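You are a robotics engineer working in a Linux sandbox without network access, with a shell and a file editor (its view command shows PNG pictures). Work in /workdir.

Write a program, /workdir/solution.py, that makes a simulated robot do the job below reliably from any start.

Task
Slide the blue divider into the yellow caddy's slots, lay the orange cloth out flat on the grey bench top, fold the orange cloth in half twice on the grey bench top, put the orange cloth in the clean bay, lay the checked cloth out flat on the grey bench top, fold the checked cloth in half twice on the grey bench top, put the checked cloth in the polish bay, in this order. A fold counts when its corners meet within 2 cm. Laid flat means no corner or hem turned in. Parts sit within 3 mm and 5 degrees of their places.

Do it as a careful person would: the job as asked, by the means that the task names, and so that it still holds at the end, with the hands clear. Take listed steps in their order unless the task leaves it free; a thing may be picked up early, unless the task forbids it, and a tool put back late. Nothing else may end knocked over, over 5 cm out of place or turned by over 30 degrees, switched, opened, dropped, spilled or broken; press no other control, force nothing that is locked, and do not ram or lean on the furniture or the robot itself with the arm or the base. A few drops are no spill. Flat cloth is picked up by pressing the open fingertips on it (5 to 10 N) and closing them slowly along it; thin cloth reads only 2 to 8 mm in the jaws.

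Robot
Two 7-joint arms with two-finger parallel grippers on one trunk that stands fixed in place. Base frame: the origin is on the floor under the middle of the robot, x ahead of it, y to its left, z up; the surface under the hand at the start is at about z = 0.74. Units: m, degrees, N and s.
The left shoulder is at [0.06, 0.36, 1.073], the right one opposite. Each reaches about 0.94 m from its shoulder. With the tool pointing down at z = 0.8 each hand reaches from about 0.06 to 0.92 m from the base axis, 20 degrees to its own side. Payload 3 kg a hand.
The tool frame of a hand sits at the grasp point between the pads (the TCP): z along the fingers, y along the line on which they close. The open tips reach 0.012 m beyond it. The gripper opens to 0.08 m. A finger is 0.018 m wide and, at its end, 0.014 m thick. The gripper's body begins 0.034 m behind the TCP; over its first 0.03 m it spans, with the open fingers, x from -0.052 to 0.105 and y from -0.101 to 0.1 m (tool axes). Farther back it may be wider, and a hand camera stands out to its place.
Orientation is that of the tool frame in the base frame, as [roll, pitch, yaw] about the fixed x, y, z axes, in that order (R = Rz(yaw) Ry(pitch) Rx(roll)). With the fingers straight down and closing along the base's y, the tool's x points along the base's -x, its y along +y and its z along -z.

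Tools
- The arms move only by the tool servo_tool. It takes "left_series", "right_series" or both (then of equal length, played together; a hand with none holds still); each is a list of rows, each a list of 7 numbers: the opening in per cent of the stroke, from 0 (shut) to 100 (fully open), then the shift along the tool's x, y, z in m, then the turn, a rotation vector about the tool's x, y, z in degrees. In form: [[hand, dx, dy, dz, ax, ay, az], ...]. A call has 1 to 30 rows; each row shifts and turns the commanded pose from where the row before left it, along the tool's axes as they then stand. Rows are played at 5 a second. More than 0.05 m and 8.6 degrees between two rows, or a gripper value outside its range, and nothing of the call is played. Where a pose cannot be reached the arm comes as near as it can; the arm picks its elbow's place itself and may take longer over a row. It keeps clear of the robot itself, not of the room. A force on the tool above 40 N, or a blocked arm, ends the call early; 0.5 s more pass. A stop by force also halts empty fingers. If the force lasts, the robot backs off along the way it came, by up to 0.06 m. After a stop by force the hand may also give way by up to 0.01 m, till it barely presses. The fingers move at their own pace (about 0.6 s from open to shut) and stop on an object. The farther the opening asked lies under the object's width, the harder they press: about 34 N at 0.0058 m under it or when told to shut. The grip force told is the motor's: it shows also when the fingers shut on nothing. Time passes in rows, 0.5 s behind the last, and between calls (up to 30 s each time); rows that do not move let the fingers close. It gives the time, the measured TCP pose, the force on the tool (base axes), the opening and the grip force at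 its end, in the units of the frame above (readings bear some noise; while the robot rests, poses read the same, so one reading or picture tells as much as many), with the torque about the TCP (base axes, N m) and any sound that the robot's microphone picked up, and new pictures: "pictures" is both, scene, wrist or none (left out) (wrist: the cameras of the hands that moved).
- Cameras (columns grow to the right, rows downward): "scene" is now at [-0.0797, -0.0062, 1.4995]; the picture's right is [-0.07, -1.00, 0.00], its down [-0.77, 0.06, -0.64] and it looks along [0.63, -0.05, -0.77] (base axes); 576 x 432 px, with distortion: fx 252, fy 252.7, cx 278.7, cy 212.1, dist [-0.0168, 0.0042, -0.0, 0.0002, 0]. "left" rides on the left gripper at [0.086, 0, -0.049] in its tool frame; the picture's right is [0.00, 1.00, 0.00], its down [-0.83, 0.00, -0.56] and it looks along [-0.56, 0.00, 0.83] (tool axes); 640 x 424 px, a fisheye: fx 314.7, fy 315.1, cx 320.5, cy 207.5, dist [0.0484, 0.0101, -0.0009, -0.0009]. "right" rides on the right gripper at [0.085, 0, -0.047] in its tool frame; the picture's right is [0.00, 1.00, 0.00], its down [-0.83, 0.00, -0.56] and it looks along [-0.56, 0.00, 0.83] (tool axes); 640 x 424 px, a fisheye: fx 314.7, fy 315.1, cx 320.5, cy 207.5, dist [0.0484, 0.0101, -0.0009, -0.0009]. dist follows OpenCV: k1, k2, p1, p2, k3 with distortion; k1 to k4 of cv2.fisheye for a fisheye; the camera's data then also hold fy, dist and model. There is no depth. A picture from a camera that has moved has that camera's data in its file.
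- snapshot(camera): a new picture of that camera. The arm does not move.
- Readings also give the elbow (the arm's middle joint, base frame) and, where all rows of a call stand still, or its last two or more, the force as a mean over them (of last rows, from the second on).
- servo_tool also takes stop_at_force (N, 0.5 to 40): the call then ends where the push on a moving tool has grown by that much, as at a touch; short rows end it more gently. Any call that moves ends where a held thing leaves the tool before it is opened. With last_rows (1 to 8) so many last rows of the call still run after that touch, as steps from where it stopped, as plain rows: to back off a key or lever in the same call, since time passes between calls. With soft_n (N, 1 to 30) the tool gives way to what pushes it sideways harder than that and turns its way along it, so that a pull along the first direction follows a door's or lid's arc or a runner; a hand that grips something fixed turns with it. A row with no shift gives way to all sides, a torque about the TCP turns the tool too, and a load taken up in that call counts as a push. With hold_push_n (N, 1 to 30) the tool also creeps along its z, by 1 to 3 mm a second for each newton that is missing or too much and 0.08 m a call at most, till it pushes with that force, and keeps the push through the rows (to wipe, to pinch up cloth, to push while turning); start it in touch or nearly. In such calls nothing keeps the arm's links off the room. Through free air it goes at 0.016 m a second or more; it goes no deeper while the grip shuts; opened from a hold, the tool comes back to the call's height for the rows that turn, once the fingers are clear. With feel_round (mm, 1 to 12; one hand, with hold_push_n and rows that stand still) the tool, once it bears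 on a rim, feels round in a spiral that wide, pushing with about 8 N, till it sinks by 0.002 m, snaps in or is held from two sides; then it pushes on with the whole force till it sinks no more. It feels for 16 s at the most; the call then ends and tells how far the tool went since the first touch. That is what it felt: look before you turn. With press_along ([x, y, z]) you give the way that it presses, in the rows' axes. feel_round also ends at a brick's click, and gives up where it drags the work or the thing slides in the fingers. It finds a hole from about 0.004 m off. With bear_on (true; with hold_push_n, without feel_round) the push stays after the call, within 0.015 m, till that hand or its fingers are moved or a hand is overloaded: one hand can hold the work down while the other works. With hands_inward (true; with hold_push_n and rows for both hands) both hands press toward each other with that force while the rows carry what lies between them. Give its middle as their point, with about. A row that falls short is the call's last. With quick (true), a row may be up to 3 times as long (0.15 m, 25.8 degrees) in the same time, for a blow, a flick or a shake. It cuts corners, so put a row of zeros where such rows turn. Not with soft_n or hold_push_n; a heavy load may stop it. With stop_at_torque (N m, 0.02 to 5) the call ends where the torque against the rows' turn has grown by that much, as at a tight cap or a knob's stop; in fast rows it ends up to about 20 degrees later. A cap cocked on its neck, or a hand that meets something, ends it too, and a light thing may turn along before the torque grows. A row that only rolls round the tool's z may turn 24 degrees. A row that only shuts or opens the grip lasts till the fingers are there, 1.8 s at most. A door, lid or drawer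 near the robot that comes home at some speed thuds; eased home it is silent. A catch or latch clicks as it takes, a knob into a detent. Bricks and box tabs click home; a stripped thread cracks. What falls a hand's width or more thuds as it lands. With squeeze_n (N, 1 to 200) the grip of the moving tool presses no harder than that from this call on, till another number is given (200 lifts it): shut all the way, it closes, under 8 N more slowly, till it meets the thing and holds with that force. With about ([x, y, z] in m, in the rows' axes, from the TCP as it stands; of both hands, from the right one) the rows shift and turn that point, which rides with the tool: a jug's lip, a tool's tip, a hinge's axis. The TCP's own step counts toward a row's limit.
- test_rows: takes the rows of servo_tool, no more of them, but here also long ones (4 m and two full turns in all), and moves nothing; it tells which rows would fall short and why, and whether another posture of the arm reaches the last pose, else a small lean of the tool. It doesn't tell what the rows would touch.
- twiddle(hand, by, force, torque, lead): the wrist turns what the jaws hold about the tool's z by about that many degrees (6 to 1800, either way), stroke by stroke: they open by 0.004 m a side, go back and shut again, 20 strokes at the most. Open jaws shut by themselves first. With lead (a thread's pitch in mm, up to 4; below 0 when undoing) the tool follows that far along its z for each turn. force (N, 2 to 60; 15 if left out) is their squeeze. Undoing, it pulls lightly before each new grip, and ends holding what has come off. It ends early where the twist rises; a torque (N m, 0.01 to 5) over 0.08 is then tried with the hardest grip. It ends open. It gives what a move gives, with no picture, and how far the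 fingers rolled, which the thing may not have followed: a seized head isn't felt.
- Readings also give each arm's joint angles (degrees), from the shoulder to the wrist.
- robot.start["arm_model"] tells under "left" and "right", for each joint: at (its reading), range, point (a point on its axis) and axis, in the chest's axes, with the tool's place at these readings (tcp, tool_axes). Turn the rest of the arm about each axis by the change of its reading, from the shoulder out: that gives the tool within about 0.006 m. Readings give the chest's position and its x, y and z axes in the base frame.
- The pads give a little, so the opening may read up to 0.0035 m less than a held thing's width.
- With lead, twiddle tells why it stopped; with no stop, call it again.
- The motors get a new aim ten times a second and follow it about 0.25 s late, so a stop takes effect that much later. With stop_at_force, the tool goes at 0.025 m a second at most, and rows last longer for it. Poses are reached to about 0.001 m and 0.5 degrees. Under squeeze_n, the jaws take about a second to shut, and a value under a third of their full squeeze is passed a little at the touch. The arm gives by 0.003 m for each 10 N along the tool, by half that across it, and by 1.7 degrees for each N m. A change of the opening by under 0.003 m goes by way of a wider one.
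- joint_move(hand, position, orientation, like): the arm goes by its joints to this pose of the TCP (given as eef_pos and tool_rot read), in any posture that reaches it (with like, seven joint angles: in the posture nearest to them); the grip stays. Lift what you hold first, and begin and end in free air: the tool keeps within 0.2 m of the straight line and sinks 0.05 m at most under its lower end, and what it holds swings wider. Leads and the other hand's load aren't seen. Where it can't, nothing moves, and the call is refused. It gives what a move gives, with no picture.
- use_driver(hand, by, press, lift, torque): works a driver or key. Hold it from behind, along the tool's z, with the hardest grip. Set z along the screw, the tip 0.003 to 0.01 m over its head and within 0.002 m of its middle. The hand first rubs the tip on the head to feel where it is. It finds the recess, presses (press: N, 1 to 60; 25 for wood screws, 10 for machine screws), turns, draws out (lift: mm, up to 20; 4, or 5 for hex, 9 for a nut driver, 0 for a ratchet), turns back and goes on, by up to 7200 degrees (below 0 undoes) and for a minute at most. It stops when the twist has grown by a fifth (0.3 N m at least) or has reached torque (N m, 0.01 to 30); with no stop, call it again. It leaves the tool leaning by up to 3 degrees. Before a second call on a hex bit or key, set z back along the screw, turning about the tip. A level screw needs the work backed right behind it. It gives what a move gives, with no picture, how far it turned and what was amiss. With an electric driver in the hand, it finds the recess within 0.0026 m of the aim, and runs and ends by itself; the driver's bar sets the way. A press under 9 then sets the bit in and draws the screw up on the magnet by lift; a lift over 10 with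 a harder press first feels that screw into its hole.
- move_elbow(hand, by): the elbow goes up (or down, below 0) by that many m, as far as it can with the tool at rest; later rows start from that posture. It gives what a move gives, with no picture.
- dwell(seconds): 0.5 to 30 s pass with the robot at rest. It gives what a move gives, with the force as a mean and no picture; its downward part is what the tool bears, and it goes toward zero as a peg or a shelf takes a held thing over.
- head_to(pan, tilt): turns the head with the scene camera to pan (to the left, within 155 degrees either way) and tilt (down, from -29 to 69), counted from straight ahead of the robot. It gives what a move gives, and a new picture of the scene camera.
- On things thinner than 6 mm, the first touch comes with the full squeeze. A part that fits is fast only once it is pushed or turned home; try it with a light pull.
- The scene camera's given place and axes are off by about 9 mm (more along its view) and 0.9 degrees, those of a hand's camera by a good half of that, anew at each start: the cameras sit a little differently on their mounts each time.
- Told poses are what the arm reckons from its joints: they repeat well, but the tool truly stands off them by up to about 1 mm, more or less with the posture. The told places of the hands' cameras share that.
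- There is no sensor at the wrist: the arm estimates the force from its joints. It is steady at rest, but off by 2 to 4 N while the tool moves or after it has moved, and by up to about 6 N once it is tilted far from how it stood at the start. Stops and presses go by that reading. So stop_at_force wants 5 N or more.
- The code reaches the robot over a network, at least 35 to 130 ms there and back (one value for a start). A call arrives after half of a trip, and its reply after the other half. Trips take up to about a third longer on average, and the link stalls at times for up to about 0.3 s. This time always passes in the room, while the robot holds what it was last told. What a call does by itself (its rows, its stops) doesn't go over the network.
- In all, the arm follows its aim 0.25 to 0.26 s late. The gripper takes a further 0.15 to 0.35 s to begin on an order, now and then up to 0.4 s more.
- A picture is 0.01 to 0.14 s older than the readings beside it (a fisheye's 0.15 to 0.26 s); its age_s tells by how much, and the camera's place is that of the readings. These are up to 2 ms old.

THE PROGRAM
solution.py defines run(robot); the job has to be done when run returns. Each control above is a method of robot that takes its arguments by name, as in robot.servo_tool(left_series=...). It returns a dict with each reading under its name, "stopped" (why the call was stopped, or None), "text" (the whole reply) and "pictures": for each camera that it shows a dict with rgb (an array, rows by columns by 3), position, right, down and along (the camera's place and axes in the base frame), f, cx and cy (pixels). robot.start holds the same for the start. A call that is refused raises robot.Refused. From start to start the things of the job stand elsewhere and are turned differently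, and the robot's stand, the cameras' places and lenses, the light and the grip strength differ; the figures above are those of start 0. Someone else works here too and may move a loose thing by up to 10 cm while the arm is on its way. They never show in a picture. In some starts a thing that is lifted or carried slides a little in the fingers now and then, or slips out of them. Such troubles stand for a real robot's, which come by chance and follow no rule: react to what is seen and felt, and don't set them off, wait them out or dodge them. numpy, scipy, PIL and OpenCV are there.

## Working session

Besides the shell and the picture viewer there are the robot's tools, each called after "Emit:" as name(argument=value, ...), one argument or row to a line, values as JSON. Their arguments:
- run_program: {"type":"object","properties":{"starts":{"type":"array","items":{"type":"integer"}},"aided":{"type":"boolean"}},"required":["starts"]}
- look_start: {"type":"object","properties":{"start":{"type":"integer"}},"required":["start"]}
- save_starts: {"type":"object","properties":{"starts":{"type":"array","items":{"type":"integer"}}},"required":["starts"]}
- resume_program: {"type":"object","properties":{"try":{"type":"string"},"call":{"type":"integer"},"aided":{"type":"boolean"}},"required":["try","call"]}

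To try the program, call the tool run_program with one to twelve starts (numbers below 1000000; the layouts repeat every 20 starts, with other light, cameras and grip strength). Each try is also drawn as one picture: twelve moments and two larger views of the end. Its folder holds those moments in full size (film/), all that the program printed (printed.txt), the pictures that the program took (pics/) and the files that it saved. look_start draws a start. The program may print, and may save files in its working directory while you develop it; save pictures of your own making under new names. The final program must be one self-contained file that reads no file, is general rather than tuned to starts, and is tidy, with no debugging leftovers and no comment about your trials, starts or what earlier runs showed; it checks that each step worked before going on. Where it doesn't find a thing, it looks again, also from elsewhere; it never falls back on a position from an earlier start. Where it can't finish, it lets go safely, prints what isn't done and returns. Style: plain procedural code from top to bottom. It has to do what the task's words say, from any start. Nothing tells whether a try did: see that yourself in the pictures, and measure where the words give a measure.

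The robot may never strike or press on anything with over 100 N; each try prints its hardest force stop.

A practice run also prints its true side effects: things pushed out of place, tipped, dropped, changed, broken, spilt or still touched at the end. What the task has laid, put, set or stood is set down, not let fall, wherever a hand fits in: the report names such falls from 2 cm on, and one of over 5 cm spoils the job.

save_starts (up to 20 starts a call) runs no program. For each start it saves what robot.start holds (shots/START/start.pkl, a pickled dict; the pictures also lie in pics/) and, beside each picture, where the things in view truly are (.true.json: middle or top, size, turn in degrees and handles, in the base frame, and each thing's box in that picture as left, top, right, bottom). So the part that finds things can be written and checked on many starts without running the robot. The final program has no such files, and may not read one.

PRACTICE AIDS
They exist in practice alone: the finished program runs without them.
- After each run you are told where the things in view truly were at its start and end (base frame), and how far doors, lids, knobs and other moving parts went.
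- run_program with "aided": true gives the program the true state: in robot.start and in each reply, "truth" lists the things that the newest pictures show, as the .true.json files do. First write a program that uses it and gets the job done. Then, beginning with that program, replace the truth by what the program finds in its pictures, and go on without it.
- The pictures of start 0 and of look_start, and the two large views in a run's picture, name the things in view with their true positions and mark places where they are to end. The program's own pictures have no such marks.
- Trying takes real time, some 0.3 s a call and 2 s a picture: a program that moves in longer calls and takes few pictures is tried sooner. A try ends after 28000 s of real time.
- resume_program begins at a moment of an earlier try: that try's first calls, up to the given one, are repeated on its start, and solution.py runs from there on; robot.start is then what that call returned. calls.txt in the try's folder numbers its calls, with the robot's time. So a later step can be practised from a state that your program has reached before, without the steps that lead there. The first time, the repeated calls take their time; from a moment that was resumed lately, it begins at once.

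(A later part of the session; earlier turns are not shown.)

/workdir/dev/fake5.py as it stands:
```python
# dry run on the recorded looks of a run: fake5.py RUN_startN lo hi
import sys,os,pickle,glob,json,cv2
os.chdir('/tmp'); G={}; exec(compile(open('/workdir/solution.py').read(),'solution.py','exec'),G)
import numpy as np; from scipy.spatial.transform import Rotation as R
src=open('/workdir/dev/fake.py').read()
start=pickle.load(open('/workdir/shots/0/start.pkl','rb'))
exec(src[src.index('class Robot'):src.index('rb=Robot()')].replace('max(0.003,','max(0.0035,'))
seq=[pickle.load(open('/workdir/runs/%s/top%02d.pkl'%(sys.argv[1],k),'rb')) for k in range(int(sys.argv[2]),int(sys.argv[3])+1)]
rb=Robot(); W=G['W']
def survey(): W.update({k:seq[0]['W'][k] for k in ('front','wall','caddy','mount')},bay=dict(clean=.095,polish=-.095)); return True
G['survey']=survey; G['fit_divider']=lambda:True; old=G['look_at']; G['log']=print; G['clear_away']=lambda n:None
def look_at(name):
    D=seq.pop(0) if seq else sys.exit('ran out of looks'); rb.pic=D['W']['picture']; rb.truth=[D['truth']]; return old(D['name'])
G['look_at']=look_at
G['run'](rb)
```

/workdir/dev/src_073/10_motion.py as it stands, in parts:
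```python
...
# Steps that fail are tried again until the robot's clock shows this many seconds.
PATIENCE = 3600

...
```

View /workdir/view/m.png

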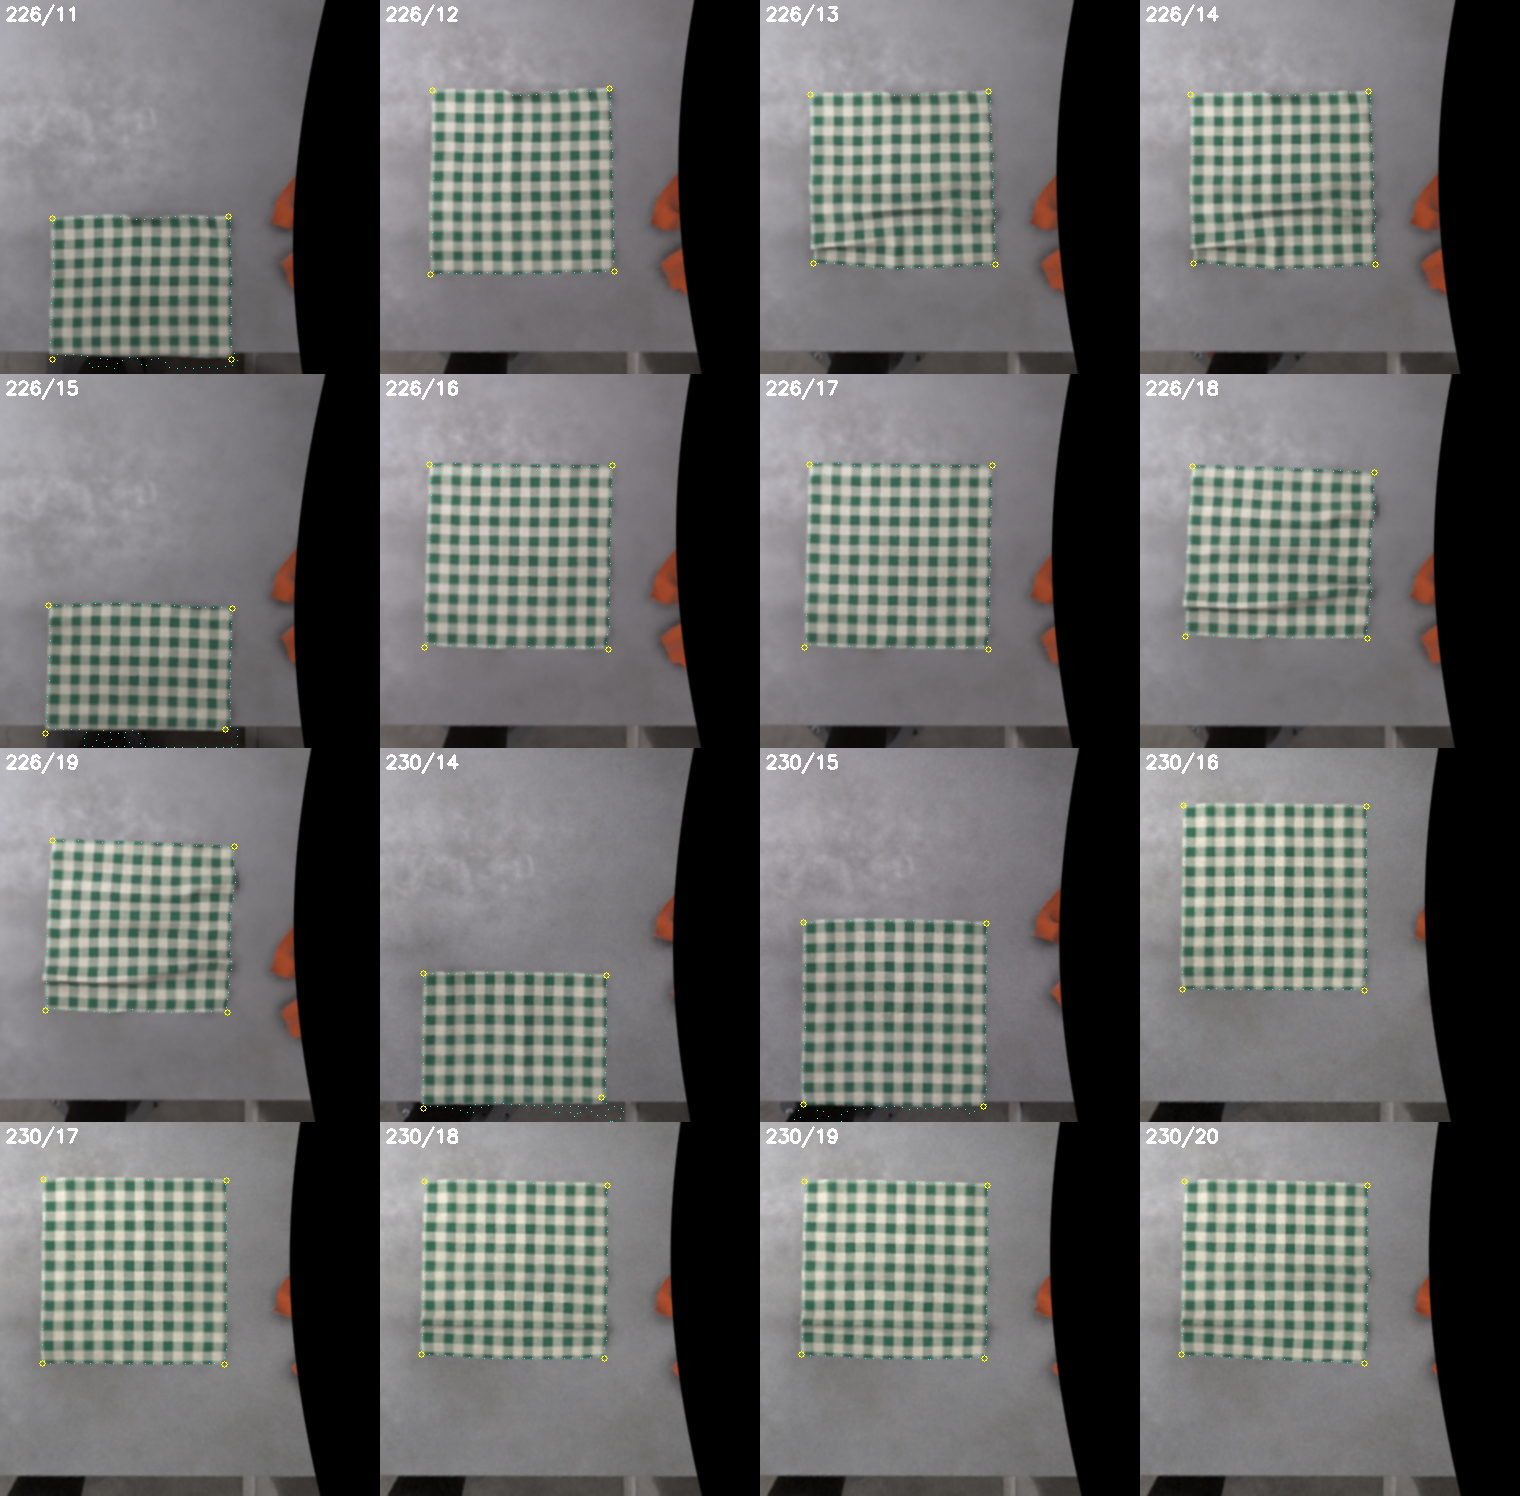

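```bash
cd /workdir && for r in $(ls runs | cut -c1-3 | sort -u | awk '$1>=30'); do python3 dev/t_line.py $r 2>/dev/null | grep -o "<F1[\^*~]*\[[0-9./]*\][^<>]\{0,14\}>" | sed "s/^/$r /"; done | python3 -c "
import sys,re
a=[];b=[]
for l in sys.stdin:
    m=re.search(r'\[([\d.]+)/([\d.]+)\].*?(ok|BAD)(\d+)',l)
    if not m: continue
    w=max(float(m[1]),float(m[2])); (a if w>=3.2 else b).append((w,l[:3],m[3],int(m[4])))
print(sorted(a)); print(len(b), sum(x[2]=='BAD' for x in b))
"; sed -i 's/^PATIENCE = 3600/PATIENCE = 1200/' src/10_motion.py; ./build.sh final; python3 dev/lint.py; grep -n "log(\|say(\|cl(\|truth\|DEV\|open(" solution.py; cat src/30_divider.py
```

```text
[(3.2, '070', 'ok', 5), (3.3, '035', 'ok', 7), (3.4, '045', 'ok', 16), (4.8, '062', 'ok', 16), (5.0, '062', 'ok', 15), (5.3, '035', 'BAD', 32)]
147 6
1422 ../solution.py
unused ['run']
dups []
464:    shade = np.log(cv2.GaussianBlur(view, (0, 0), 1.0) + 5)
# ---------------------------------------------------------------- the divider
# W["divider"] is its middle and its axes (along, across, up), W["held"] the same in the left tool's axes.
# It is held off its middle, so that the camera looks straight down its near end onto the caddy's rim.

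def divider_heading():
    return bearing(W["divider"][1][:, 0])


def find_divider():
    """Looks for the divider from above with the left hand. True if it is found standing upright."""
    upright = BENCH + 0.006 + DIVIDER[2] / 2
    for offset in ((0, 0.06), (0, 0.30), (0.12, 0.15), (0, -0.15)):
        x, y = W["caddy"][:2] + offset
        picture = view_from("left", lens_at(x, y, 1.18, 0))
        find_caddy(picture)
        marks = divider_marks(picture, np.array([x, y, upright]), 0.45)
        if marks:
            middle, (a, b), angle = cv2.minAreaRect(on_level(picture, marks[0][2], upright).astype(np.float32))
            W["divider"] = (np.array([*middle, upright]), spin(wrap(angle if a > b else angle + 90, -20, 180)))
            error = fit(marks, divider=(30, 30, 0, 1, 0, 20))
            log("divider found", round(error, 2), np.round(W["divider"][0], 4), round(divider_heading(), 1), truth("blue divider"))  #DEV
            if error < 1.0:
                return True
    return False


def near_end(picture):
    """The ray to the lower corner of the held divider's near end, and the angle at which it shows."""
    marks = divider_marks(picture, W["divider"][0], np.inf)
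    if not marks:
        return None, np.inf
    rays = marks[0][2]
    angle = np.degrees(np.arctan2(-rays[:, 1], rays[:, 2]))
    return rays[angle > angle.max() - 0.3].mean(0), angle.max()


def take_divider():
    """Grips the upright divider by its top edge and notes how it sits in the fingers."""
    for _ in range(4):
        middle, heading = W["divider"][0], divider_heading()
        marks = divider_marks(view_from("left", np.array([*(middle[:2] - OFF_MIDDLE * toward(heading)), middle[2] + 0.07, heading, 0, 0])), middle, 0.15)
        if not marks or fit(marks, divider=(30, 30, 0, 1, 0, 20)) > 2:
            return False
        log("divider near", np.round(W["divider"][0], 4), round(divider_heading(), 1), truth("blue divider"))  #DEV
        if np.linalg.norm(W["divider"][0] - middle) < 0.012:
            break
    middle, heading = W["divider"][0], divider_heading()
    W["rest"] = np.array([*(middle[:2] - OFF_MIDDLE * toward(heading)), middle[2] + 0.008, heading, 0, 0])
    W["opening"]["left"] = 0.04
    if move({"left": raised(W["rest"], 0.04)}) and move({"left": W["rest"]}, step=0.005, stop_at_force=10):
        grip(["left"], 0.0, squeeze_n=200)
        picture, hand = photo("left"), pose("left")
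        lower, W["angle"] = near_end(picture)
        if lower is not None and 0.001 < width("left") < 0.008:
            corner = on_level(picture, lower[None], middle[2] - DIVIDER[2] / 2)[0]
            middle = np.array([*(corner + DIVIDER[0] / 2 * toward(hand[3])), middle[2]])
            W["held"] = (tool_axes(hand).T @ (middle - hand[:3]), tool_axes(hand).T @ spin(hand[3]))
            log("gripped", np.round(W["held"][0], 4), np.round(W["angle"], 1), np.round(middle, 4), truth("blue divider"))  #DEV
            if abs(W["held"][0][0] + OFF_MIDDLE) < 0.012:
                return True
    let_go(["left"], 0.04)
    return False


def sits_as_gripped(picture, within=1.2):
    """Whether the divider is still in the fingers, its corner within so many degrees of where it showed at first."""
    change = abs(near_end(picture)[1] - W["angle"])
    log("held", np.round(change, 1), np.round(W["caddy"], 4), truth("blue divider"))  #DEV
    return width("left") > 0.001 and change < within


def holding(xy, height, heading=None):
    """The hand's pose that has the divider level over this place, its lower edge this high over the caddy's rim."""
    axes = spin(W["caddy"][2] - 90 if heading is None else heading) @ W["held"][1].T
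    heading, pitch, roll = Rotation.from_matrix(axes * [-1, 1, -1]).as_euler("ZYX", degrees=True)
    middle = np.array([*xy, BENCH + CADDY[2] + height + DIVIDER[2] / 2])
    return np.array([*(middle - axes @ W["held"][0]), heading, -pitch, roll])


def insert_divider():
    """Carries the divider over the caddy, eases it into the slots with a small circling, pushes it home and lets go."""
    seat = FLOOR - BENCH - CADDY[2]
    for way, step in ((raised(W["rest"], 0.09), 0.015), (holding(in_caddy(0), 0.045), 0.03)):
        if not (move({"left": way}, step=step, rest=1) and sits_as_gripped(photo("left"))):
            return False
    for nudge in ((0, 0), (0, 0), (2, 0), (-2, 0)):
        for height in (0.015, 0.006, 0.004):
            picture = photo("left")
            if not (find_caddy(picture) and sits_as_gripped(picture)):
                return False
            goal = in_caddy(*np.divide(nudge, 1000))
            move({"left": holding(goal, height)}, step=0.012, rest=1)
        say("aimed", ["left"])  #DEV
        circling = [holding(goal + 0.0016 * toward(45 * i), -0.002 - 0.00017 * i) for i in range(17)]
        move({"left": [holding(goal, -0.002), *circling, holding(goal, -0.005)]}, step=0.002)
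        say("circled", ["left"])  #DEV
        if move({"left": holding(goal, -0.016)}, step=0.003, stop_at_force=8) and sits_as_gripped(photo("left"), 2.6):
            move({"left": holding(goal, seat - 0.004)}, step=0.004, stop_at_force=10)
            say("pushed", ["left"])  #DEV
            if pose("left")[2] < holding(goal, seat + 0.008)[2]:
                let_go(["left"], 0.04)
                return True
        say("blocked", ["left"])  #DEV
        move({"left": raised(pose("left"), holding(goal, 0.02)[2] - pose("left")[2])}, step=0.015, rest=1)
    return False


def put_back():
    """Stands the divider back on its rest, if the hand still has it, and lets go."""
    if width("left") > 0.001:
        if np.linalg.norm((pose("left") - W["rest"])[:2]) > 0.005:
            over = raised(W["rest"], 0.15)
            move({"left": [raised(pose("left"), over[2] - pose("left")[2]), over, raised(over, -0.05)]}, step=0.025, rest=1)
        move({"left": W["rest"]}, step=0.004, stop_at_force=8)
        say("put back", ["left"])  #DEV
        grip(["left"], 0.009)
        aside = np.array([*(0.0015 * toward(W["rest"][3] + 90)), 0, 0, 0, 0])
        move({"left": [pose("left") + side * aside for side in (1, 1, -1, -1, 0)]})
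    let_go(["left"], 0.04)


def divider_seated():
    """Looks whether the divider stands in its slots, all the way down."""
    picture = view_from("left", lens_at(*in_caddy(-0.13, 0.02), 1.05, 0, -12))
    find_caddy(picture)
    seat = np.array([*W["caddy"][:2], FLOOR + DIVIDER[2] / 2])
    marks = divider_marks(picture, seat, 0.06)
    if not marks:
        return False
    W["divider"] = (seat, spin(W["caddy"][2] - 90))
    error = fit(marks, divider=(2, 1, 10, 1, 10, 1))
    tilt = np.degrees(np.arccos(min(1.0, W["divider"][1][2, 2])))
    log("seated", round(error, 2), np.round(W["divider"][0] - seat, 4), round(tilt, 1), truth("blue divider"))  #DEV
    return error < 1.5 and np.linalg.norm(W["divider"][0] - seat) < 0.004 and tilt < 4


def fit_divider():
    for _ in range(7):
        if find_divider() and take_divider() and not insert_divider():
            put_back()
        if divider_seated():
            return True
    return False
```

```bash
cd /workdir && python3 dev/fake4.py 2>&1 | tail -3; python3 dev/fake5.py 070_start215 4 20 2>&1 | tail -2; python3 dev/fake5.py 073_start235 4 18 2>&1 | tail -2; sed -i 's/^PATIENCE = 1200/PATIENCE = 1250/' src/10_motion.py; ./build.sh final; cp -r src dev/src_074; cp solution.py dev/final_074.py; grep -n "#" solution.py | cut -c1-150
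```

```text
ran out of looks
ran out of looks
ran out of looks
1422 ../solution.py
6:# Measures of the bench, the parts and the hands (m).
25:# Steps that fail are tried again until the robot's clock shows this many seconds.
28:# What is known of the robot and the room during a run.
32:# ---------------------------------------------------------------- moving
33:# A pose is [x, y, z, heading, lean, roll]. With no lean or roll the fingers point
34:# down, close across the heading, and the hand's camera looks along the heading.
125:            # A thick pinch of cloth has only settled in the fingers.
183:# ---------------------------------------------------------------- seeing
300:        # The hand's own open fingers and palm.
308:# ---------------------------------------------------------------- the caddy and the divider in pictures
467:    # The robot's dark trunk makes an edge too; the bench's is the farthest.
504:# ---------------------------------------------------------------- the divider
505:# W["divider"] is its middle and its axes (along, across, up), W["held"] the same in the left tool's axes.
506:# It is held off its middle, so that the camera looks straight down its near end onto the caddy's rim.
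639:# ---------------------------------------------------------------- cloths in pictures
787:# ---------------------------------------------------------------- handling cloth
788:# A hold is (place, heading, lean); holds come in a dict by hand.
943:# ---------------------------------------------------------------- laying a cloth flat
1140:    # Near its shoulder the right arm presses unsteadily, so its hand leans or leaves the first stretch to the left one.
1194:# ---------------------------------------------------------------- folding and putting away
1195:# A fold is made by lifting the cloth along its middle, so that it hangs in two halves, and laying it down again.
1400:# ---------------------------------------------------------------- the job
```

Emit:
run_program(
  starts=[160,161,162,163,164,165,166,167,168,169,170,171],
)

```text
start 160: the program ran to its end; ended at 554 s after 245 calls; force stops 0; side effects: none; picture: runs/074_start160/film.png
truly, at the start (base frame, m): blue divider middle [0.489, 0.421, 0.78], turned -70.0 degrees; orange cloth middle [0.412, -0.271, 0.758], its own corners [[0.389, -0.289, 0.741], [0.35, -0.206, 0.741], [0.438, -0.183, 0.741], [0.485, -0.351, 0.741]], 30% lying open; grey bench top top [0.645, 0.295, 0.74], turned 90.0 degrees; clean bay top [0.57, 0.25, 0.744], turned -180.0 degrees; checked cloth middle [0.638, -0.255, 0.757], its own corners [[0.694, -0.303, 0.744], [0.683, -0.192, 0.743], [0.63, -0.143, 0.744], [0.603, -0.316, 0.745]], 27% lying open; polish bay top [0.38, 0.25, 0.744], turned -180.0 degrees; yellow wiper caddy middle [0.475, 0.25, 0.767], turned -180.0 degrees; divider rest middle [0.489, 0.421, 0.751], turned -70.0 degrees
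truly, at the end (base frame, m): blue divider middle [0.476, 0.251, 0.778], turned -180.0 degrees; orange cloth middle [0.578, 0.262, 0.748], its own corners [[0.648, 0.211, 0.745], [0.653, 0.208, 0.753], [0.653, 0.202, 0.746], [0.648, 0.201, 0.745]], 27% lying open; grey bench top top [0.645, 0.295, 0.74], turned 90.0 degrees; clean bay top [0.57, 0.25, 0.744], turned -180.0 degrees; checked cloth middle [0.374, 0.247, 0.749], its own corners [[0.309, 0.309, 0.746], [0.309, 0.304, 0.745], [0.297, 0.306, 0.749], [0.304, 0.311, 0.747]], 27% lying open; polish bay top [0.38, 0.25, 0.744], turned -180.0 degrees; yellow wiper caddy middle [0.475, 0.25, 0.767], turned -180.0 degrees; divider rest middle [0.489, 0.42, 0.751], turned -71.0 degrees; oil can middle [0.955, -0.429, 0.833], turned -110.0 degrees
Done.

start 161: the program ran to its end; ended at 608 s after 260 calls; force stops 0; side effects: none; picture: runs/074_start161/film.png
truly, at the start (base frame, m): blue divider middle [0.526, 0.439, 0.78], turned -90.0 degrees; orange cloth middle [0.512, -0.271, 0.758], its own corners [[0.489, -0.289, 0.741], [0.45, -0.206, 0.741], [0.538, -0.183, 0.741], [0.585, -0.351, 0.741]], 30% lying open; grey bench top top [0.745, 0.295, 0.74], turned 90.0 degrees; clean bay top [0.67, 0.25, 0.744], turned -180.0 degrees; checked cloth middle [0.738, -0.255, 0.757], its own corners [[0.794, -0.303, 0.744], [0.783, -0.192, 0.743], [0.73, -0.143, 0.744], [0.703, -0.316, 0.745]], 27% lying open; polish bay top [0.48, 0.25, 0.744], turned -180.0 degrees; yellow wiper caddy middle [0.575, 0.25, 0.767], turned -180.0 degrees; divider rest middle [0.526, 0.439, 0.751], turned -90.0 degrees
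truly, at the end (base frame, m): blue divider middle [0.575, 0.25, 0.778], turned 180.0 degrees; orange cloth middle [0.677, 0.255, 0.748], its own corners [[0.743, 0.191, 0.75], [0.748, 0.193, 0.752], [0.749, 0.197, 0.752], [0.745, 0.197, 0.745]], 27% lying open; grey bench top top [0.745, 0.295, 0.74], turned 90.0 degrees; clean bay top [0.67, 0.25, 0.744], turned -180.0 degrees; checked cloth middle [0.471, 0.248, 0.749], its own corners [[0.405, 0.312, 0.746], [0.407, 0.305, 0.745], [0.399, 0.312, 0.749], [0.402, 0.315, 0.748]], 27% lying open; polish bay top [0.48, 0.25, 0.744], turned -180.0 degrees; yellow wiper caddy middle [0.575, 0.25, 0.767], turned -180.0 degrees; divider rest middle [0.526, 0.439, 0.751], turned -90.0 degrees
Done.

start 162: the program ran to its end; ended at 652 s after 288 calls; force stops 1, the hardest at 40 N; side effects: none; picture: runs/074_start162/film.png
truly, at the start (base frame, m): blue divider middle [0.589, 0.407, 0.78], turned -92.0 degrees; orange cloth middle [0.512, -0.271, 0.758], its own corners [[0.489, -0.289, 0.741], [0.45, -0.206, 0.741], [0.538, -0.183, 0.741], [0.585, -0.351, 0.741]], 30% lying open; grey bench top top [0.745, 0.295, 0.74], turned 90.0 degrees; clean bay top [0.67, 0.25, 0.744], turned -180.0 degrees; checked cloth middle [0.738, -0.255, 0.757], its own corners [[0.794, -0.303, 0.744], [0.783, -0.192, 0.743], [0.73, -0.143, 0.744], [0.703, -0.316, 0.745]], 27% lying open; polish bay top [0.48, 0.25, 0.744], turned -180.0 degrees; yellow wiper caddy middle [0.575, 0.25, 0.767], turned -180.0 degrees; divider rest middle [0.589, 0.407, 0.751], turned -92.0 degrees
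truly, at the end (base frame, m): blue divider middle [0.576, 0.25, 0.778], turned -180.0 degrees; orange cloth middle [0.676, 0.256, 0.748], its own corners [[0.743, 0.2, 0.745], [0.747, 0.194, 0.746], [0.746, 0.194, 0.75], [0.744, 0.198, 0.752]], 26% lying open; grey bench top top [0.745, 0.295, 0.74], turned 90.0 degrees; clean bay top [0.67, 0.25, 0.744], turned -180.0 degrees; checked cloth middle [0.471, 0.251, 0.749], its own corners [[0.404, 0.313, 0.747], [0.409, 0.306, 0.745], [0.401, 0.314, 0.752], [0.399, 0.313, 0.749]], 26% lying open; polish bay top [0.48, 0.25, 0.744], turned -180.0 degrees; yellow wiper caddy middle [0.575, 0.25, 0.767], turned -180.0 degrees; divider rest middle [0.589, 0.407, 0.751], turned -92.0 degrees
Done.

start 163: the program ran to its end; ended at 1267 s after 523 calls; force stops 1, the hardest at 40 N; side effects: none; picture: runs/074_start163/film.png
truly, at the start (base frame, m): blue divider middle [0.602, 0.448, 0.78], turned -110.0 degrees; orange cloth middle [0.512, -0.271, 0.758], its own corners [[0.488, -0.289, 0.741], [0.45, -0.206, 0.741], [0.538, -0.183, 0.741], [0.585, -0.351, 0.741]], 30% lying open; grey bench top top [0.745, 0.295, 0.74], turned 90.0 degrees; clean bay top [0.67, 0.25, 0.744], turned 180.0 degrees; checked cloth middle [0.738, -0.256, 0.757], its own corners [[0.794, -0.304, 0.744], [0.783, -0.193, 0.743], [0.73, -0.143, 0.744], [0.703, -0.317, 0.745]], 27% lying open; polish bay top [0.48, 0.25, 0.744], turned 180.0 degrees; yellow wiper caddy middle [0.575, 0.25, 0.767], turned 180.0 degrees; divider rest middle [0.602, 0.448, 0.751], turned -110.0 degrees
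truly, at the end (base frame, m): blue divider middle [0.575, 0.25, 0.778], turned -180.0 degrees; orange cloth middle [0.676, 0.25, 0.749], its own corners [[0.745, 0.184, 0.754], [0.738, 0.184, 0.758], [0.748, 0.2, 0.745], [0.739, 0.189, 0.745]], 26% lying open; grey bench top top [0.745, 0.295, 0.74], turned 90.0 degrees; clean bay top [0.67, 0.25, 0.744], turned -180.0 degrees; checked cloth middle [0.567, -0.124, 0.751], its own corners [[0.505, -0.107, 0.741], [0.581, -0.156, 0.753], [0.542, -0.169, 0.749], [0.523, -0.083, 0.741]], 19% lying open; polish bay top [0.48, 0.25, 0.744], turned -180.0 degrees; yellow wiper caddy middle [0.575, 0.25, 0.767], turned -180.0 degrees; divider rest middle [0.602, 0.448, 0.751], turned -110.0 degrees
Not done: the checked cloth

start 164: the program ran to its end; ended at 1301 s after 538 calls; force stops 2, the hardest at 40 N; side effects: none; picture: runs/074_start164/film.png
truly, at the start (base frame, m): blue divider middle [0.44, 0.369, 0.78], turned -91.0 degrees; orange cloth middle [0.462, -0.321, 0.758], its own corners [[0.439, -0.339, 0.741], [0.4, -0.256, 0.741], [0.488, -0.233, 0.741], [0.535, -0.401, 0.741]], 30% lying open; grey bench top top [0.695, 0.245, 0.74], turned 90.0 degrees; clean bay top [0.62, 0.2, 0.744], turned -180.0 degrees; checked cloth middle [0.688, -0.305, 0.757], its own corners [[0.744, -0.353, 0.744], [0.733, -0.242, 0.743], [0.68, -0.193, 0.744], [0.653, -0.366, 0.745]], 27% lying open; polish bay top [0.43, 0.2, 0.744], turned -180.0 degrees; yellow wiper caddy middle [0.525, 0.2, 0.767], turned -180.0 degrees; divider rest middle [0.44, 0.369, 0.751], turned -91.0 degrees
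truly, at the end (base frame, m): blue divider middle [0.524, 0.2, 0.778], turned 180.0 degrees; orange cloth middle [0.632, 0.206, 0.749], its own corners [[0.708, 0.15, 0.751], [0.707, 0.151, 0.747], [0.708, 0.155, 0.746], [0.676, 0.148, 0.762]], 26% lying open; grey bench top top [0.695, 0.245, 0.74], turned 90.0 degrees; clean bay top [0.619, 0.2, 0.744], turned -180.0 degrees; checked cloth middle [0.418, 0.193, 0.748], its own corners [[0.345, 0.245, 0.745], [0.358, 0.254, 0.75], [0.341, 0.251, 0.749], [0.344, 0.253, 0.747]], 26% lying open; polish bay top [0.429, 0.2, 0.744], turned -180.0 degrees; yellow wiper caddy middle [0.524, 0.2, 0.767], turned -180.0 degrees; divider rest middle [0.44, 0.371, 0.751], turned -91.0 degrees
Done.

start 165: the program ran to its end; ended at 1253 s after 511 calls; force stops 0; side effects: none; picture: runs/074_start165/film.png
truly, at the start (base frame, m): blue divider middle [0.511, 0.443, 0.78], turned -91.0 degrees; orange cloth middle [0.462, -0.271, 0.758], its own corners [[0.438, -0.289, 0.741], [0.4, -0.206, 0.741], [0.488, -0.183, 0.741], [0.535, -0.351, 0.741]], 30% lying open; grey bench top top [0.695, 0.295, 0.74], turned 90.0 degrees; clean bay top [0.62, 0.25, 0.744], turned 180.0 degrees; checked cloth middle [0.688, -0.256, 0.757], its own corners [[0.744, -0.304, 0.744], [0.733, -0.193, 0.743], [0.68, -0.143, 0.744], [0.653, -0.317, 0.745]], 27% lying open; polish bay top [0.43, 0.25, 0.744], turned 180.0 degrees; yellow wiper caddy middle [0.525, 0.25, 0.767], turned 180.0 degrees; divider rest middle [0.511, 0.443, 0.751], turned -91.0 degrees
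truly, at the end (base frame, m): blue divider middle [0.525, 0.25, 0.778], turned -179.0 degrees; orange cloth middle [0.626, 0.263, 0.748], its own corners [[0.697, 0.213, 0.745], [0.701, 0.209, 0.753], [0.702, 0.202, 0.746], [0.696, 0.202, 0.745]], 27% lying open; grey bench top top [0.695, 0.295, 0.74], turned 90.0 degrees; clean bay top [0.62, 0.25, 0.744], turned -180.0 degrees; checked cloth middle [0.655, -0.104, 0.747], its own corners [[0.553, -0.147, 0.741], [0.677, -0.286, 0.744], [0.531, -0.076, 0.743], [0.677, 0.015, 0.776]], 46% lying open; polish bay top [0.43, 0.25, 0.744], turned -180.0 degrees; yellow wiper caddy middle [0.525, 0.25, 0.767], turned -180.0 degrees; divider rest middle [0.511, 0.443, 0.751], turned -91.0 degrees
Not done: the checked cloth

start 166: the program ran to its end; ended at 678 s after 273 calls; force stops 0; side effects: none; picture: runs/074_start166/film.png
truly, at the start (base frame, m): blue divider middle [0.488, 0.399, 0.78], turned -96.0 degrees; orange cloth middle [0.462, -0.271, 0.758], its own corners [[0.439, -0.289, 0.741], [0.4, -0.206, 0.741], [0.488, -0.183, 0.741], [0.535, -0.351, 0.741]], 30% lying open; grey bench top top [0.695, 0.295, 0.74], turned 90.0 degrees; clean bay top [0.62, 0.25, 0.744], turned -180.0 degrees; checked cloth middle [0.688, -0.255, 0.757], its own corners [[0.744, -0.303, 0.744], [0.733, -0.192, 0.743], [0.68, -0.143, 0.744], [0.653, -0.316, 0.745]], 27% lying open; polish bay top [0.43, 0.25, 0.744], turned -180.0 degrees; yellow wiper caddy middle [0.525, 0.25, 0.767], turned -180.0 degrees; divider rest middle [0.488, 0.399, 0.751], turned -96.0 degrees
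truly, at the end (base frame, m): blue divider middle [0.526, 0.25, 0.778], turned -180.0 degrees; orange cloth middle [0.622, 0.252, 0.748], its own corners [[0.686, 0.19, 0.746], [0.689, 0.197, 0.745], [0.692, 0.19, 0.753], [0.693, 0.188, 0.752]], 27% lying open; grey bench top top [0.695, 0.295, 0.74], turned 90.0 degrees; clean bay top [0.62, 0.25, 0.744], turned -180.0 degrees; checked cloth middle [0.419, 0.251, 0.752], its own corners [[0.34, 0.295, 0.752], [0.354, 0.293, 0.75], [0.34, 0.305, 0.752], [0.354, 0.31, 0.746]], 23% lying open; polish bay top [0.43, 0.249, 0.744], turned -180.0 degrees; yellow wiper caddy middle [0.525, 0.249, 0.767], turned -180.0 degrees; divider rest middle [0.488, 0.399, 0.751], turned -96.0 degrees
Done.

start 167: the program ran to its end; ended at 723 s after 306 calls; force stops 0; side effects: none; picture: runs/074_start167/film.png
truly, at the start (base frame, m): blue divider middle [0.537, 0.365, 0.78], turned -104.0 degrees; orange cloth middle [0.462, -0.321, 0.758], its own corners [[0.438, -0.339, 0.741], [0.4, -0.256, 0.741], [0.488, -0.233, 0.741], [0.535, -0.401, 0.741]], 30% lying open; grey bench top top [0.695, 0.245, 0.74], turned 90.0 degrees; clean bay top [0.62, 0.2, 0.744], turned 180.0 degrees; checked cloth middle [0.688, -0.306, 0.757], its own corners [[0.744, -0.354, 0.744], [0.733, -0.243, 0.743], [0.68, -0.193, 0.744], [0.653, -0.367, 0.745]], 27% lying open; polish bay top [0.43, 0.2, 0.744], turned 180.0 degrees; yellow wiper caddy middle [0.525, 0.2, 0.767], turned 180.0 degrees; divider rest middle [0.537, 0.365, 0.751], turned -104.0 degrees
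truly, at the end (base frame, m): blue divider middle [0.524, 0.201, 0.778], turned 180.0 degrees; orange cloth middle [0.628, 0.213, 0.748], its own corners [[0.696, 0.166, 0.745], [0.7, 0.156, 0.753], [0.703, 0.152, 0.746], [0.698, 0.151, 0.745]], 27% lying open; grey bench top top [0.695, 0.245, 0.74], turned 90.0 degrees; clean bay top [0.62, 0.201, 0.744], turned 180.0 degrees; checked cloth middle [0.423, 0.199, 0.749], its own corners [[0.357, 0.261, 0.745], [0.356, 0.253, 0.745], [0.35, 0.261, 0.75], [0.351, 0.263, 0.747]], 26% lying open; polish bay top [0.43, 0.201, 0.744], turned 180.0 degrees; yellow wiper caddy middle [0.525, 0.201, 0.767], turned 180.0 degrees; divider rest middle [0.537, 0.366, 0.751], turned -104.0 degrees
Done.

start 168: the program ran to its end; ended at 1338 s after 567 calls; force stops 0; side effects: none; picture: runs/074_start168/film.png
truly, at the start (base frame, m): blue divider middle [0.445, 0.351, 0.78], turned -103.0 degrees; orange cloth middle [0.462, -0.321, 0.758], its own corners [[0.439, -0.339, 0.741], [0.4, -0.256, 0.741], [0.488, -0.233, 0.741], [0.535, -0.401, 0.741]], 30% lying open; grey bench top top [0.695, 0.245, 0.74], turned 90.0 degrees; clean bay top [0.62, 0.2, 0.744], turned -180.0 degrees; checked cloth middle [0.688, -0.305, 0.757], its own corners [[0.744, -0.353, 0.744], [0.733, -0.242, 0.743], [0.68, -0.193, 0.744], [0.653, -0.366, 0.745]], 27% lying open; polish bay top [0.43, 0.2, 0.744], turned -180.0 degrees; yellow wiper caddy middle [0.525, 0.2, 0.767], turned -180.0 degrees; divider rest middle [0.445, 0.351, 0.751], turned -103.0 degrees
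truly, at the end (base frame, m): blue divider middle [0.526, 0.201, 0.778], turned 180.0 degrees; orange cloth middle [0.633, 0.214, 0.748], its own corners [[0.707, 0.171, 0.745], [0.706, 0.16, 0.745], [0.71, 0.159, 0.751], [0.707, 0.167, 0.757]], 26% lying open; grey bench top top [0.695, 0.245, 0.74], turned 90.0 degrees; clean bay top [0.62, 0.2, 0.744], turned -180.0 degrees; checked cloth middle [0.418, 0.188, 0.748], its own corners [[0.341, 0.244, 0.751], [0.347, 0.245, 0.745], [0.344, 0.235, 0.745], [0.345, 0.232, 0.757]], 27% lying open; polish bay top [0.43, 0.2, 0.744], turned -180.0 degrees; yellow wiper caddy middle [0.525, 0.2, 0.767], turned -180.0 degrees; divider rest middle [0.445, 0.351, 0.751], turned -103.0 degrees
Done.

start 169: the program ran to its end; ended at 675 s after 287 calls; force stops 1, the hardest at 40 N; side effects: none; picture: runs/074_start169/film.png
truly, at the start (base frame, m): blue divider middle [0.46, 0.365, 0.78], turned -90.0 degrees; orange cloth middle [0.462, -0.321, 0.758], its own corners [[0.438, -0.339, 0.741], [0.4, -0.256, 0.741], [0.488, -0.233, 0.741], [0.535, -0.401, 0.741]], 30% lying open; grey bench top top [0.695, 0.245, 0.74], turned 90.0 degrees; clean bay top [0.62, 0.2, 0.744], turned 180.0 degrees; checked cloth middle [0.688, -0.306, 0.757], its own corners [[0.744, -0.354, 0.744], [0.733, -0.243, 0.743], [0.68, -0.193, 0.744], [0.653, -0.367, 0.745]], 27% lying open; polish bay top [0.43, 0.2, 0.744], turned 180.0 degrees; yellow wiper caddy middle [0.525, 0.2, 0.767], turned 180.0 degrees; divider rest middle [0.46, 0.365, 0.751], turned -90.0 degrees
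truly, at the end (base frame, m): blue divider middle [0.524, 0.201, 0.778], turned -180.0 degrees; orange cloth middle [0.633, 0.216, 0.748], its own corners [[0.708, 0.175, 0.745], [0.71, 0.167, 0.756], [0.71, 0.161, 0.748], [0.707, 0.161, 0.745]], 26% lying open; grey bench top top [0.695, 0.245, 0.74], turned 90.0 degrees; clean bay top [0.62, 0.2, 0.744], turned -180.0 degrees; checked cloth middle [0.426, 0.195, 0.748], its own corners [[0.357, 0.246, 0.745], [0.353, 0.249, 0.751], [0.352, 0.254, 0.748], [0.354, 0.255, 0.746]], 26% lying open; polish bay top [0.43, 0.2, 0.744], turned -180.0 degrees; yellow wiper caddy middle [0.525, 0.2, 0.767], turned -180.0 degrees; divider rest middle [0.46, 0.367, 0.751], turned -89.0 degrees
Done.

start 170: the program ran to its end; ended at 944 s after 398 calls; force stops 0; side effects: none; picture: runs/074_start170/film.png
truly, at the start (base frame, m): blue divider middle [0.489, 0.349, 0.78], turned -58.0 degrees; orange cloth middle [0.412, -0.371, 0.758], its own corners [[0.389, -0.389, 0.741], [0.35, -0.306, 0.741], [0.438, -0.283, 0.741], [0.485, -0.451, 0.741]], 30% lying open; grey bench top top [0.645, 0.195, 0.74], turned 90.0 degrees; clean bay top [0.57, 0.15, 0.744], turned -180.0 degrees; checked cloth middle [0.638, -0.355, 0.757], its own corners [[0.694, -0.403, 0.744], [0.683, -0.292, 0.743], [0.63, -0.243, 0.744], [0.603, -0.416, 0.745]], 27% lying open; polish bay top [0.38, 0.15, 0.744], turned -180.0 degrees; yellow wiper caddy middle [0.475, 0.15, 0.767], turned -180.0 degrees; divider rest middle [0.489, 0.349, 0.751], turned -58.0 degrees
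truly, at the end (base frame, m): blue divider middle [0.474, 0.151, 0.778], turned 180.0 degrees; orange cloth middle [0.581, 0.158, 0.748], its own corners [[0.651, 0.095, 0.747], [0.651, 0.099, 0.752], [0.655, 0.105, 0.745], [0.651, 0.099, 0.745]], 26% lying open; grey bench top top [0.645, 0.195, 0.74], turned 90.0 degrees; clean bay top [0.57, 0.15, 0.744], turned -180.0 degrees; checked cloth middle [0.374, 0.149, 0.749], its own corners [[0.308, 0.213, 0.746], [0.305, 0.215, 0.747], [0.304, 0.212, 0.749], [0.311, 0.208, 0.745]], 26% lying open; polish bay top [0.38, 0.15, 0.744], turned -180.0 degrees; yellow wiper caddy middle [0.475, 0.15, 0.767], turned -180.0 degrees; divider rest middle [0.489, 0.349, 0.751], turned -58.0 degrees; oil can middle [0.955, -0.529, 0.833], turned -110.0 degrees
Done.

start 171: the program ran to its end; ended at 488 s after 212 calls; force stops 0; side effects: none; picture: runs/074_start171/film.png
truly, at the start (base frame, m): blue divider middle [0.551, 0.437, 0.78], turned -94.0 degrees; orange cloth middle [0.512, -0.271, 0.758], its own corners [[0.489, -0.289, 0.741], [0.45, -0.206, 0.741], [0.538, -0.183, 0.741], [0.585, -0.351, 0.741]], 30% lying open; grey bench top top [0.745, 0.295, 0.74], turned 90.0 degrees; clean bay top [0.67, 0.25, 0.744], turned -180.0 degrees; checked cloth middle [0.738, -0.255, 0.757], its own corners [[0.794, -0.303, 0.744], [0.783, -0.192, 0.743], [0.73, -0.143, 0.744], [0.703, -0.316, 0.745]], 27% lying open; polish bay top [0.48, 0.25, 0.744], turned -180.0 degrees; yellow wiper caddy middle [0.575, 0.25, 0.767], turned -180.0 degrees; divider rest middle [0.551, 0.437, 0.751], turned -94.0 degrees
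truly, at the end (base frame, m): blue divider middle [0.576, 0.25, 0.778], turned 180.0 degrees; orange cloth middle [0.679, 0.261, 0.748], its own corners [[0.754, 0.211, 0.745], [0.752, 0.204, 0.751], [0.751, 0.201, 0.745], [0.753, 0.203, 0.745]], 26% lying open; grey bench top top [0.745, 0.295, 0.74], turned 90.0 degrees; clean bay top [0.67, 0.25, 0.744], turned -180.0 degrees; checked cloth middle [0.47, 0.243, 0.748], its own corners [[0.4, 0.302, 0.746], [0.394, 0.302, 0.749], [0.391, 0.296, 0.75], [0.4, 0.295, 0.745]], 27% lying open; polish bay top [0.48, 0.25, 0.744], turned -180.0 degrees; yellow wiper caddy middle [0.575, 0.25, 0.767], turned -180.0 degrees; divider rest middle [0.551, 0.437, 0.751], turned -94.0 degrees
Done.
```

```bash
cd /workdir && python3 - <<'EOF'
import numpy as np
D={
160:([[0.648,0.211,0.745],[0.653,0.208,0.753],[0.653,0.202,0.746],[0.648,0.201,0.745]],[[0.309,0.309,0.746],[0.309,0.304,0.745],[0.297,0.306,0.749],[0.304,0.311,0.747]]),
161:([[0.743,0.191,0.75],[0.748,0.193,0.752],[0.749,0.197,0.752],[0.745,0.197,0.745]],[[0.405,0.312,0.746],[0.407,0.305,0.745],[0.399,0.312,0.749],[0.402,0.315,0.748]]),
162:([[0.743,0.2,0.745],[0.747,0.194,0.746],[0.746,0.194,0.75],[0.744,0.198,0.752]],[[0.404,0.313,0.747],[0.409,0.306,0.745],[0.401,0.314,0.752],[0.399,0.313,0.749]]),
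163:([[0.745,0.184,0.754],[0.738,0.184,0.758],[0.748,0.2,0.745],[0.739,0.189,0.745]],None),
164:([[0.708,0.15,0.751],[0.707,0.151,0.747],[0.708,0.155,0.746],[0.676,0.148,0.762]],[[0.345,0.245,0.745],[0.358,0.254,0.75],[0.341,0.251,0.749],[0.344,0.253,0.747]]),
165:([[0.697,0.213,0.745],[0.701,0.209,0.753],[0.702,0.202,0.746],[0.696,0.202,0.745]],None),
166:([[0.686,0.19,0.746],[0.689,0.197,0.745],[0.692,0.19,0.753],[0.693,0.188,0.752]],[[0.34,0.295,0.752],[0.354,0.293,0.75],[0.34,0.305,0.752],[0.354,0.31,0.746]]),
167:([[0.696,0.166,0.745],[0.7,0.156,0.753],[0.703,0.152,0.746],[0.698,0.151,0.745]],[[0.357,0.261,0.745],[0.356,0.253,0.745],[0.35,0.261,0.75],[0.351,0.263,0.747]]),
168:([[0.707,0.171,0.745],[0.706,0.16,0.745],[0.71,0.159,0.751],[0.707,0.167,0.757]],[[0.341,0.244,0.751],[0.347,0.245,0.745],[0.344,0.235,0.745],[0.345,0.232,0.757]]),
169:([[0.708,0.175,0.745],[0.71,0.167,0.756],[0.71,0.161,0.748],[0.707,0.161,0.745]],[[0.357,0.246,0.745],[0.353,0.249,0.751],[0.352,0.254,0.748],[0.354,0.255,0.746]]),
170:([[0.651,0.095,0.747],[0.651,0.099,0.752],[0.655,0.105,0.745],[0.651,0.099,0.745]],[[0.308,0.213,0.746],[0.305,0.215,0.747],[0.304,0.212,0.749],[0.311,0.208,0.745]]),
171:([[0.754,0.211,0.745],[0.752,0.204,0.751],[0.751,0.201,0.745],[0.753,0.203,0.745]],[[0.4,0.302,0.746],[0.394,0.302,0.749],[0.391,0.296,0.75],[0.4,0.295,0.745]])}
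for s,cs in D.items():
    print(s,[None if c is None else round(1000*np.linalg.norm(np.array(c)[:,None]-np.array(c)[None],axis=2).max(),1) for c in cs])
import cv2,glob
T=[]
for s in D:
    f=sorted(glob.glob('runs/074_start%d/pics/*_left.png'%s),key=lambda f:int(f.split('/')[-1].split('_')[0]))[-1]
    im=cv2.resize(cv2.imread(f),(480,318)); cv2.putText(im,str(s),(8,28),0,1,(255,255,255),2); T.append(im)
cv2.imwrite('view/m.png',np.vstack([np.hstack(T[i:i+4]) for i in range(0,12,4)]))
EOF
ls runs/074_start165/pics | wc -l; ls runs/074_start165
```

```text
160 [np.float64(11.7), np.float64(12.8)]
161 [np.float64(8.7), np.float64(11.6)]
162 [np.float64(8.4), np.float64(13.3)]
163 [np.float64(22.9), None]
164 [np.float64(36.5), np.float64(17.3)]
165 [np.float64(12.1), None]
166 [np.float64(12.1), np.float64(21.4)]
167 [np.float64(15.7), np.float64(11.4)]
168 [np.float64(13.9), np.float64(17.8)]
169 [np.float64(14.5), np.float64(9.9)]
170 [np.float64(11.0), np.float64(9.4)]
171 [np.float64(10.4), np.float64(11.5)]
140
calls.txt
film
film.png
pics
printed.txt
solution.py
```

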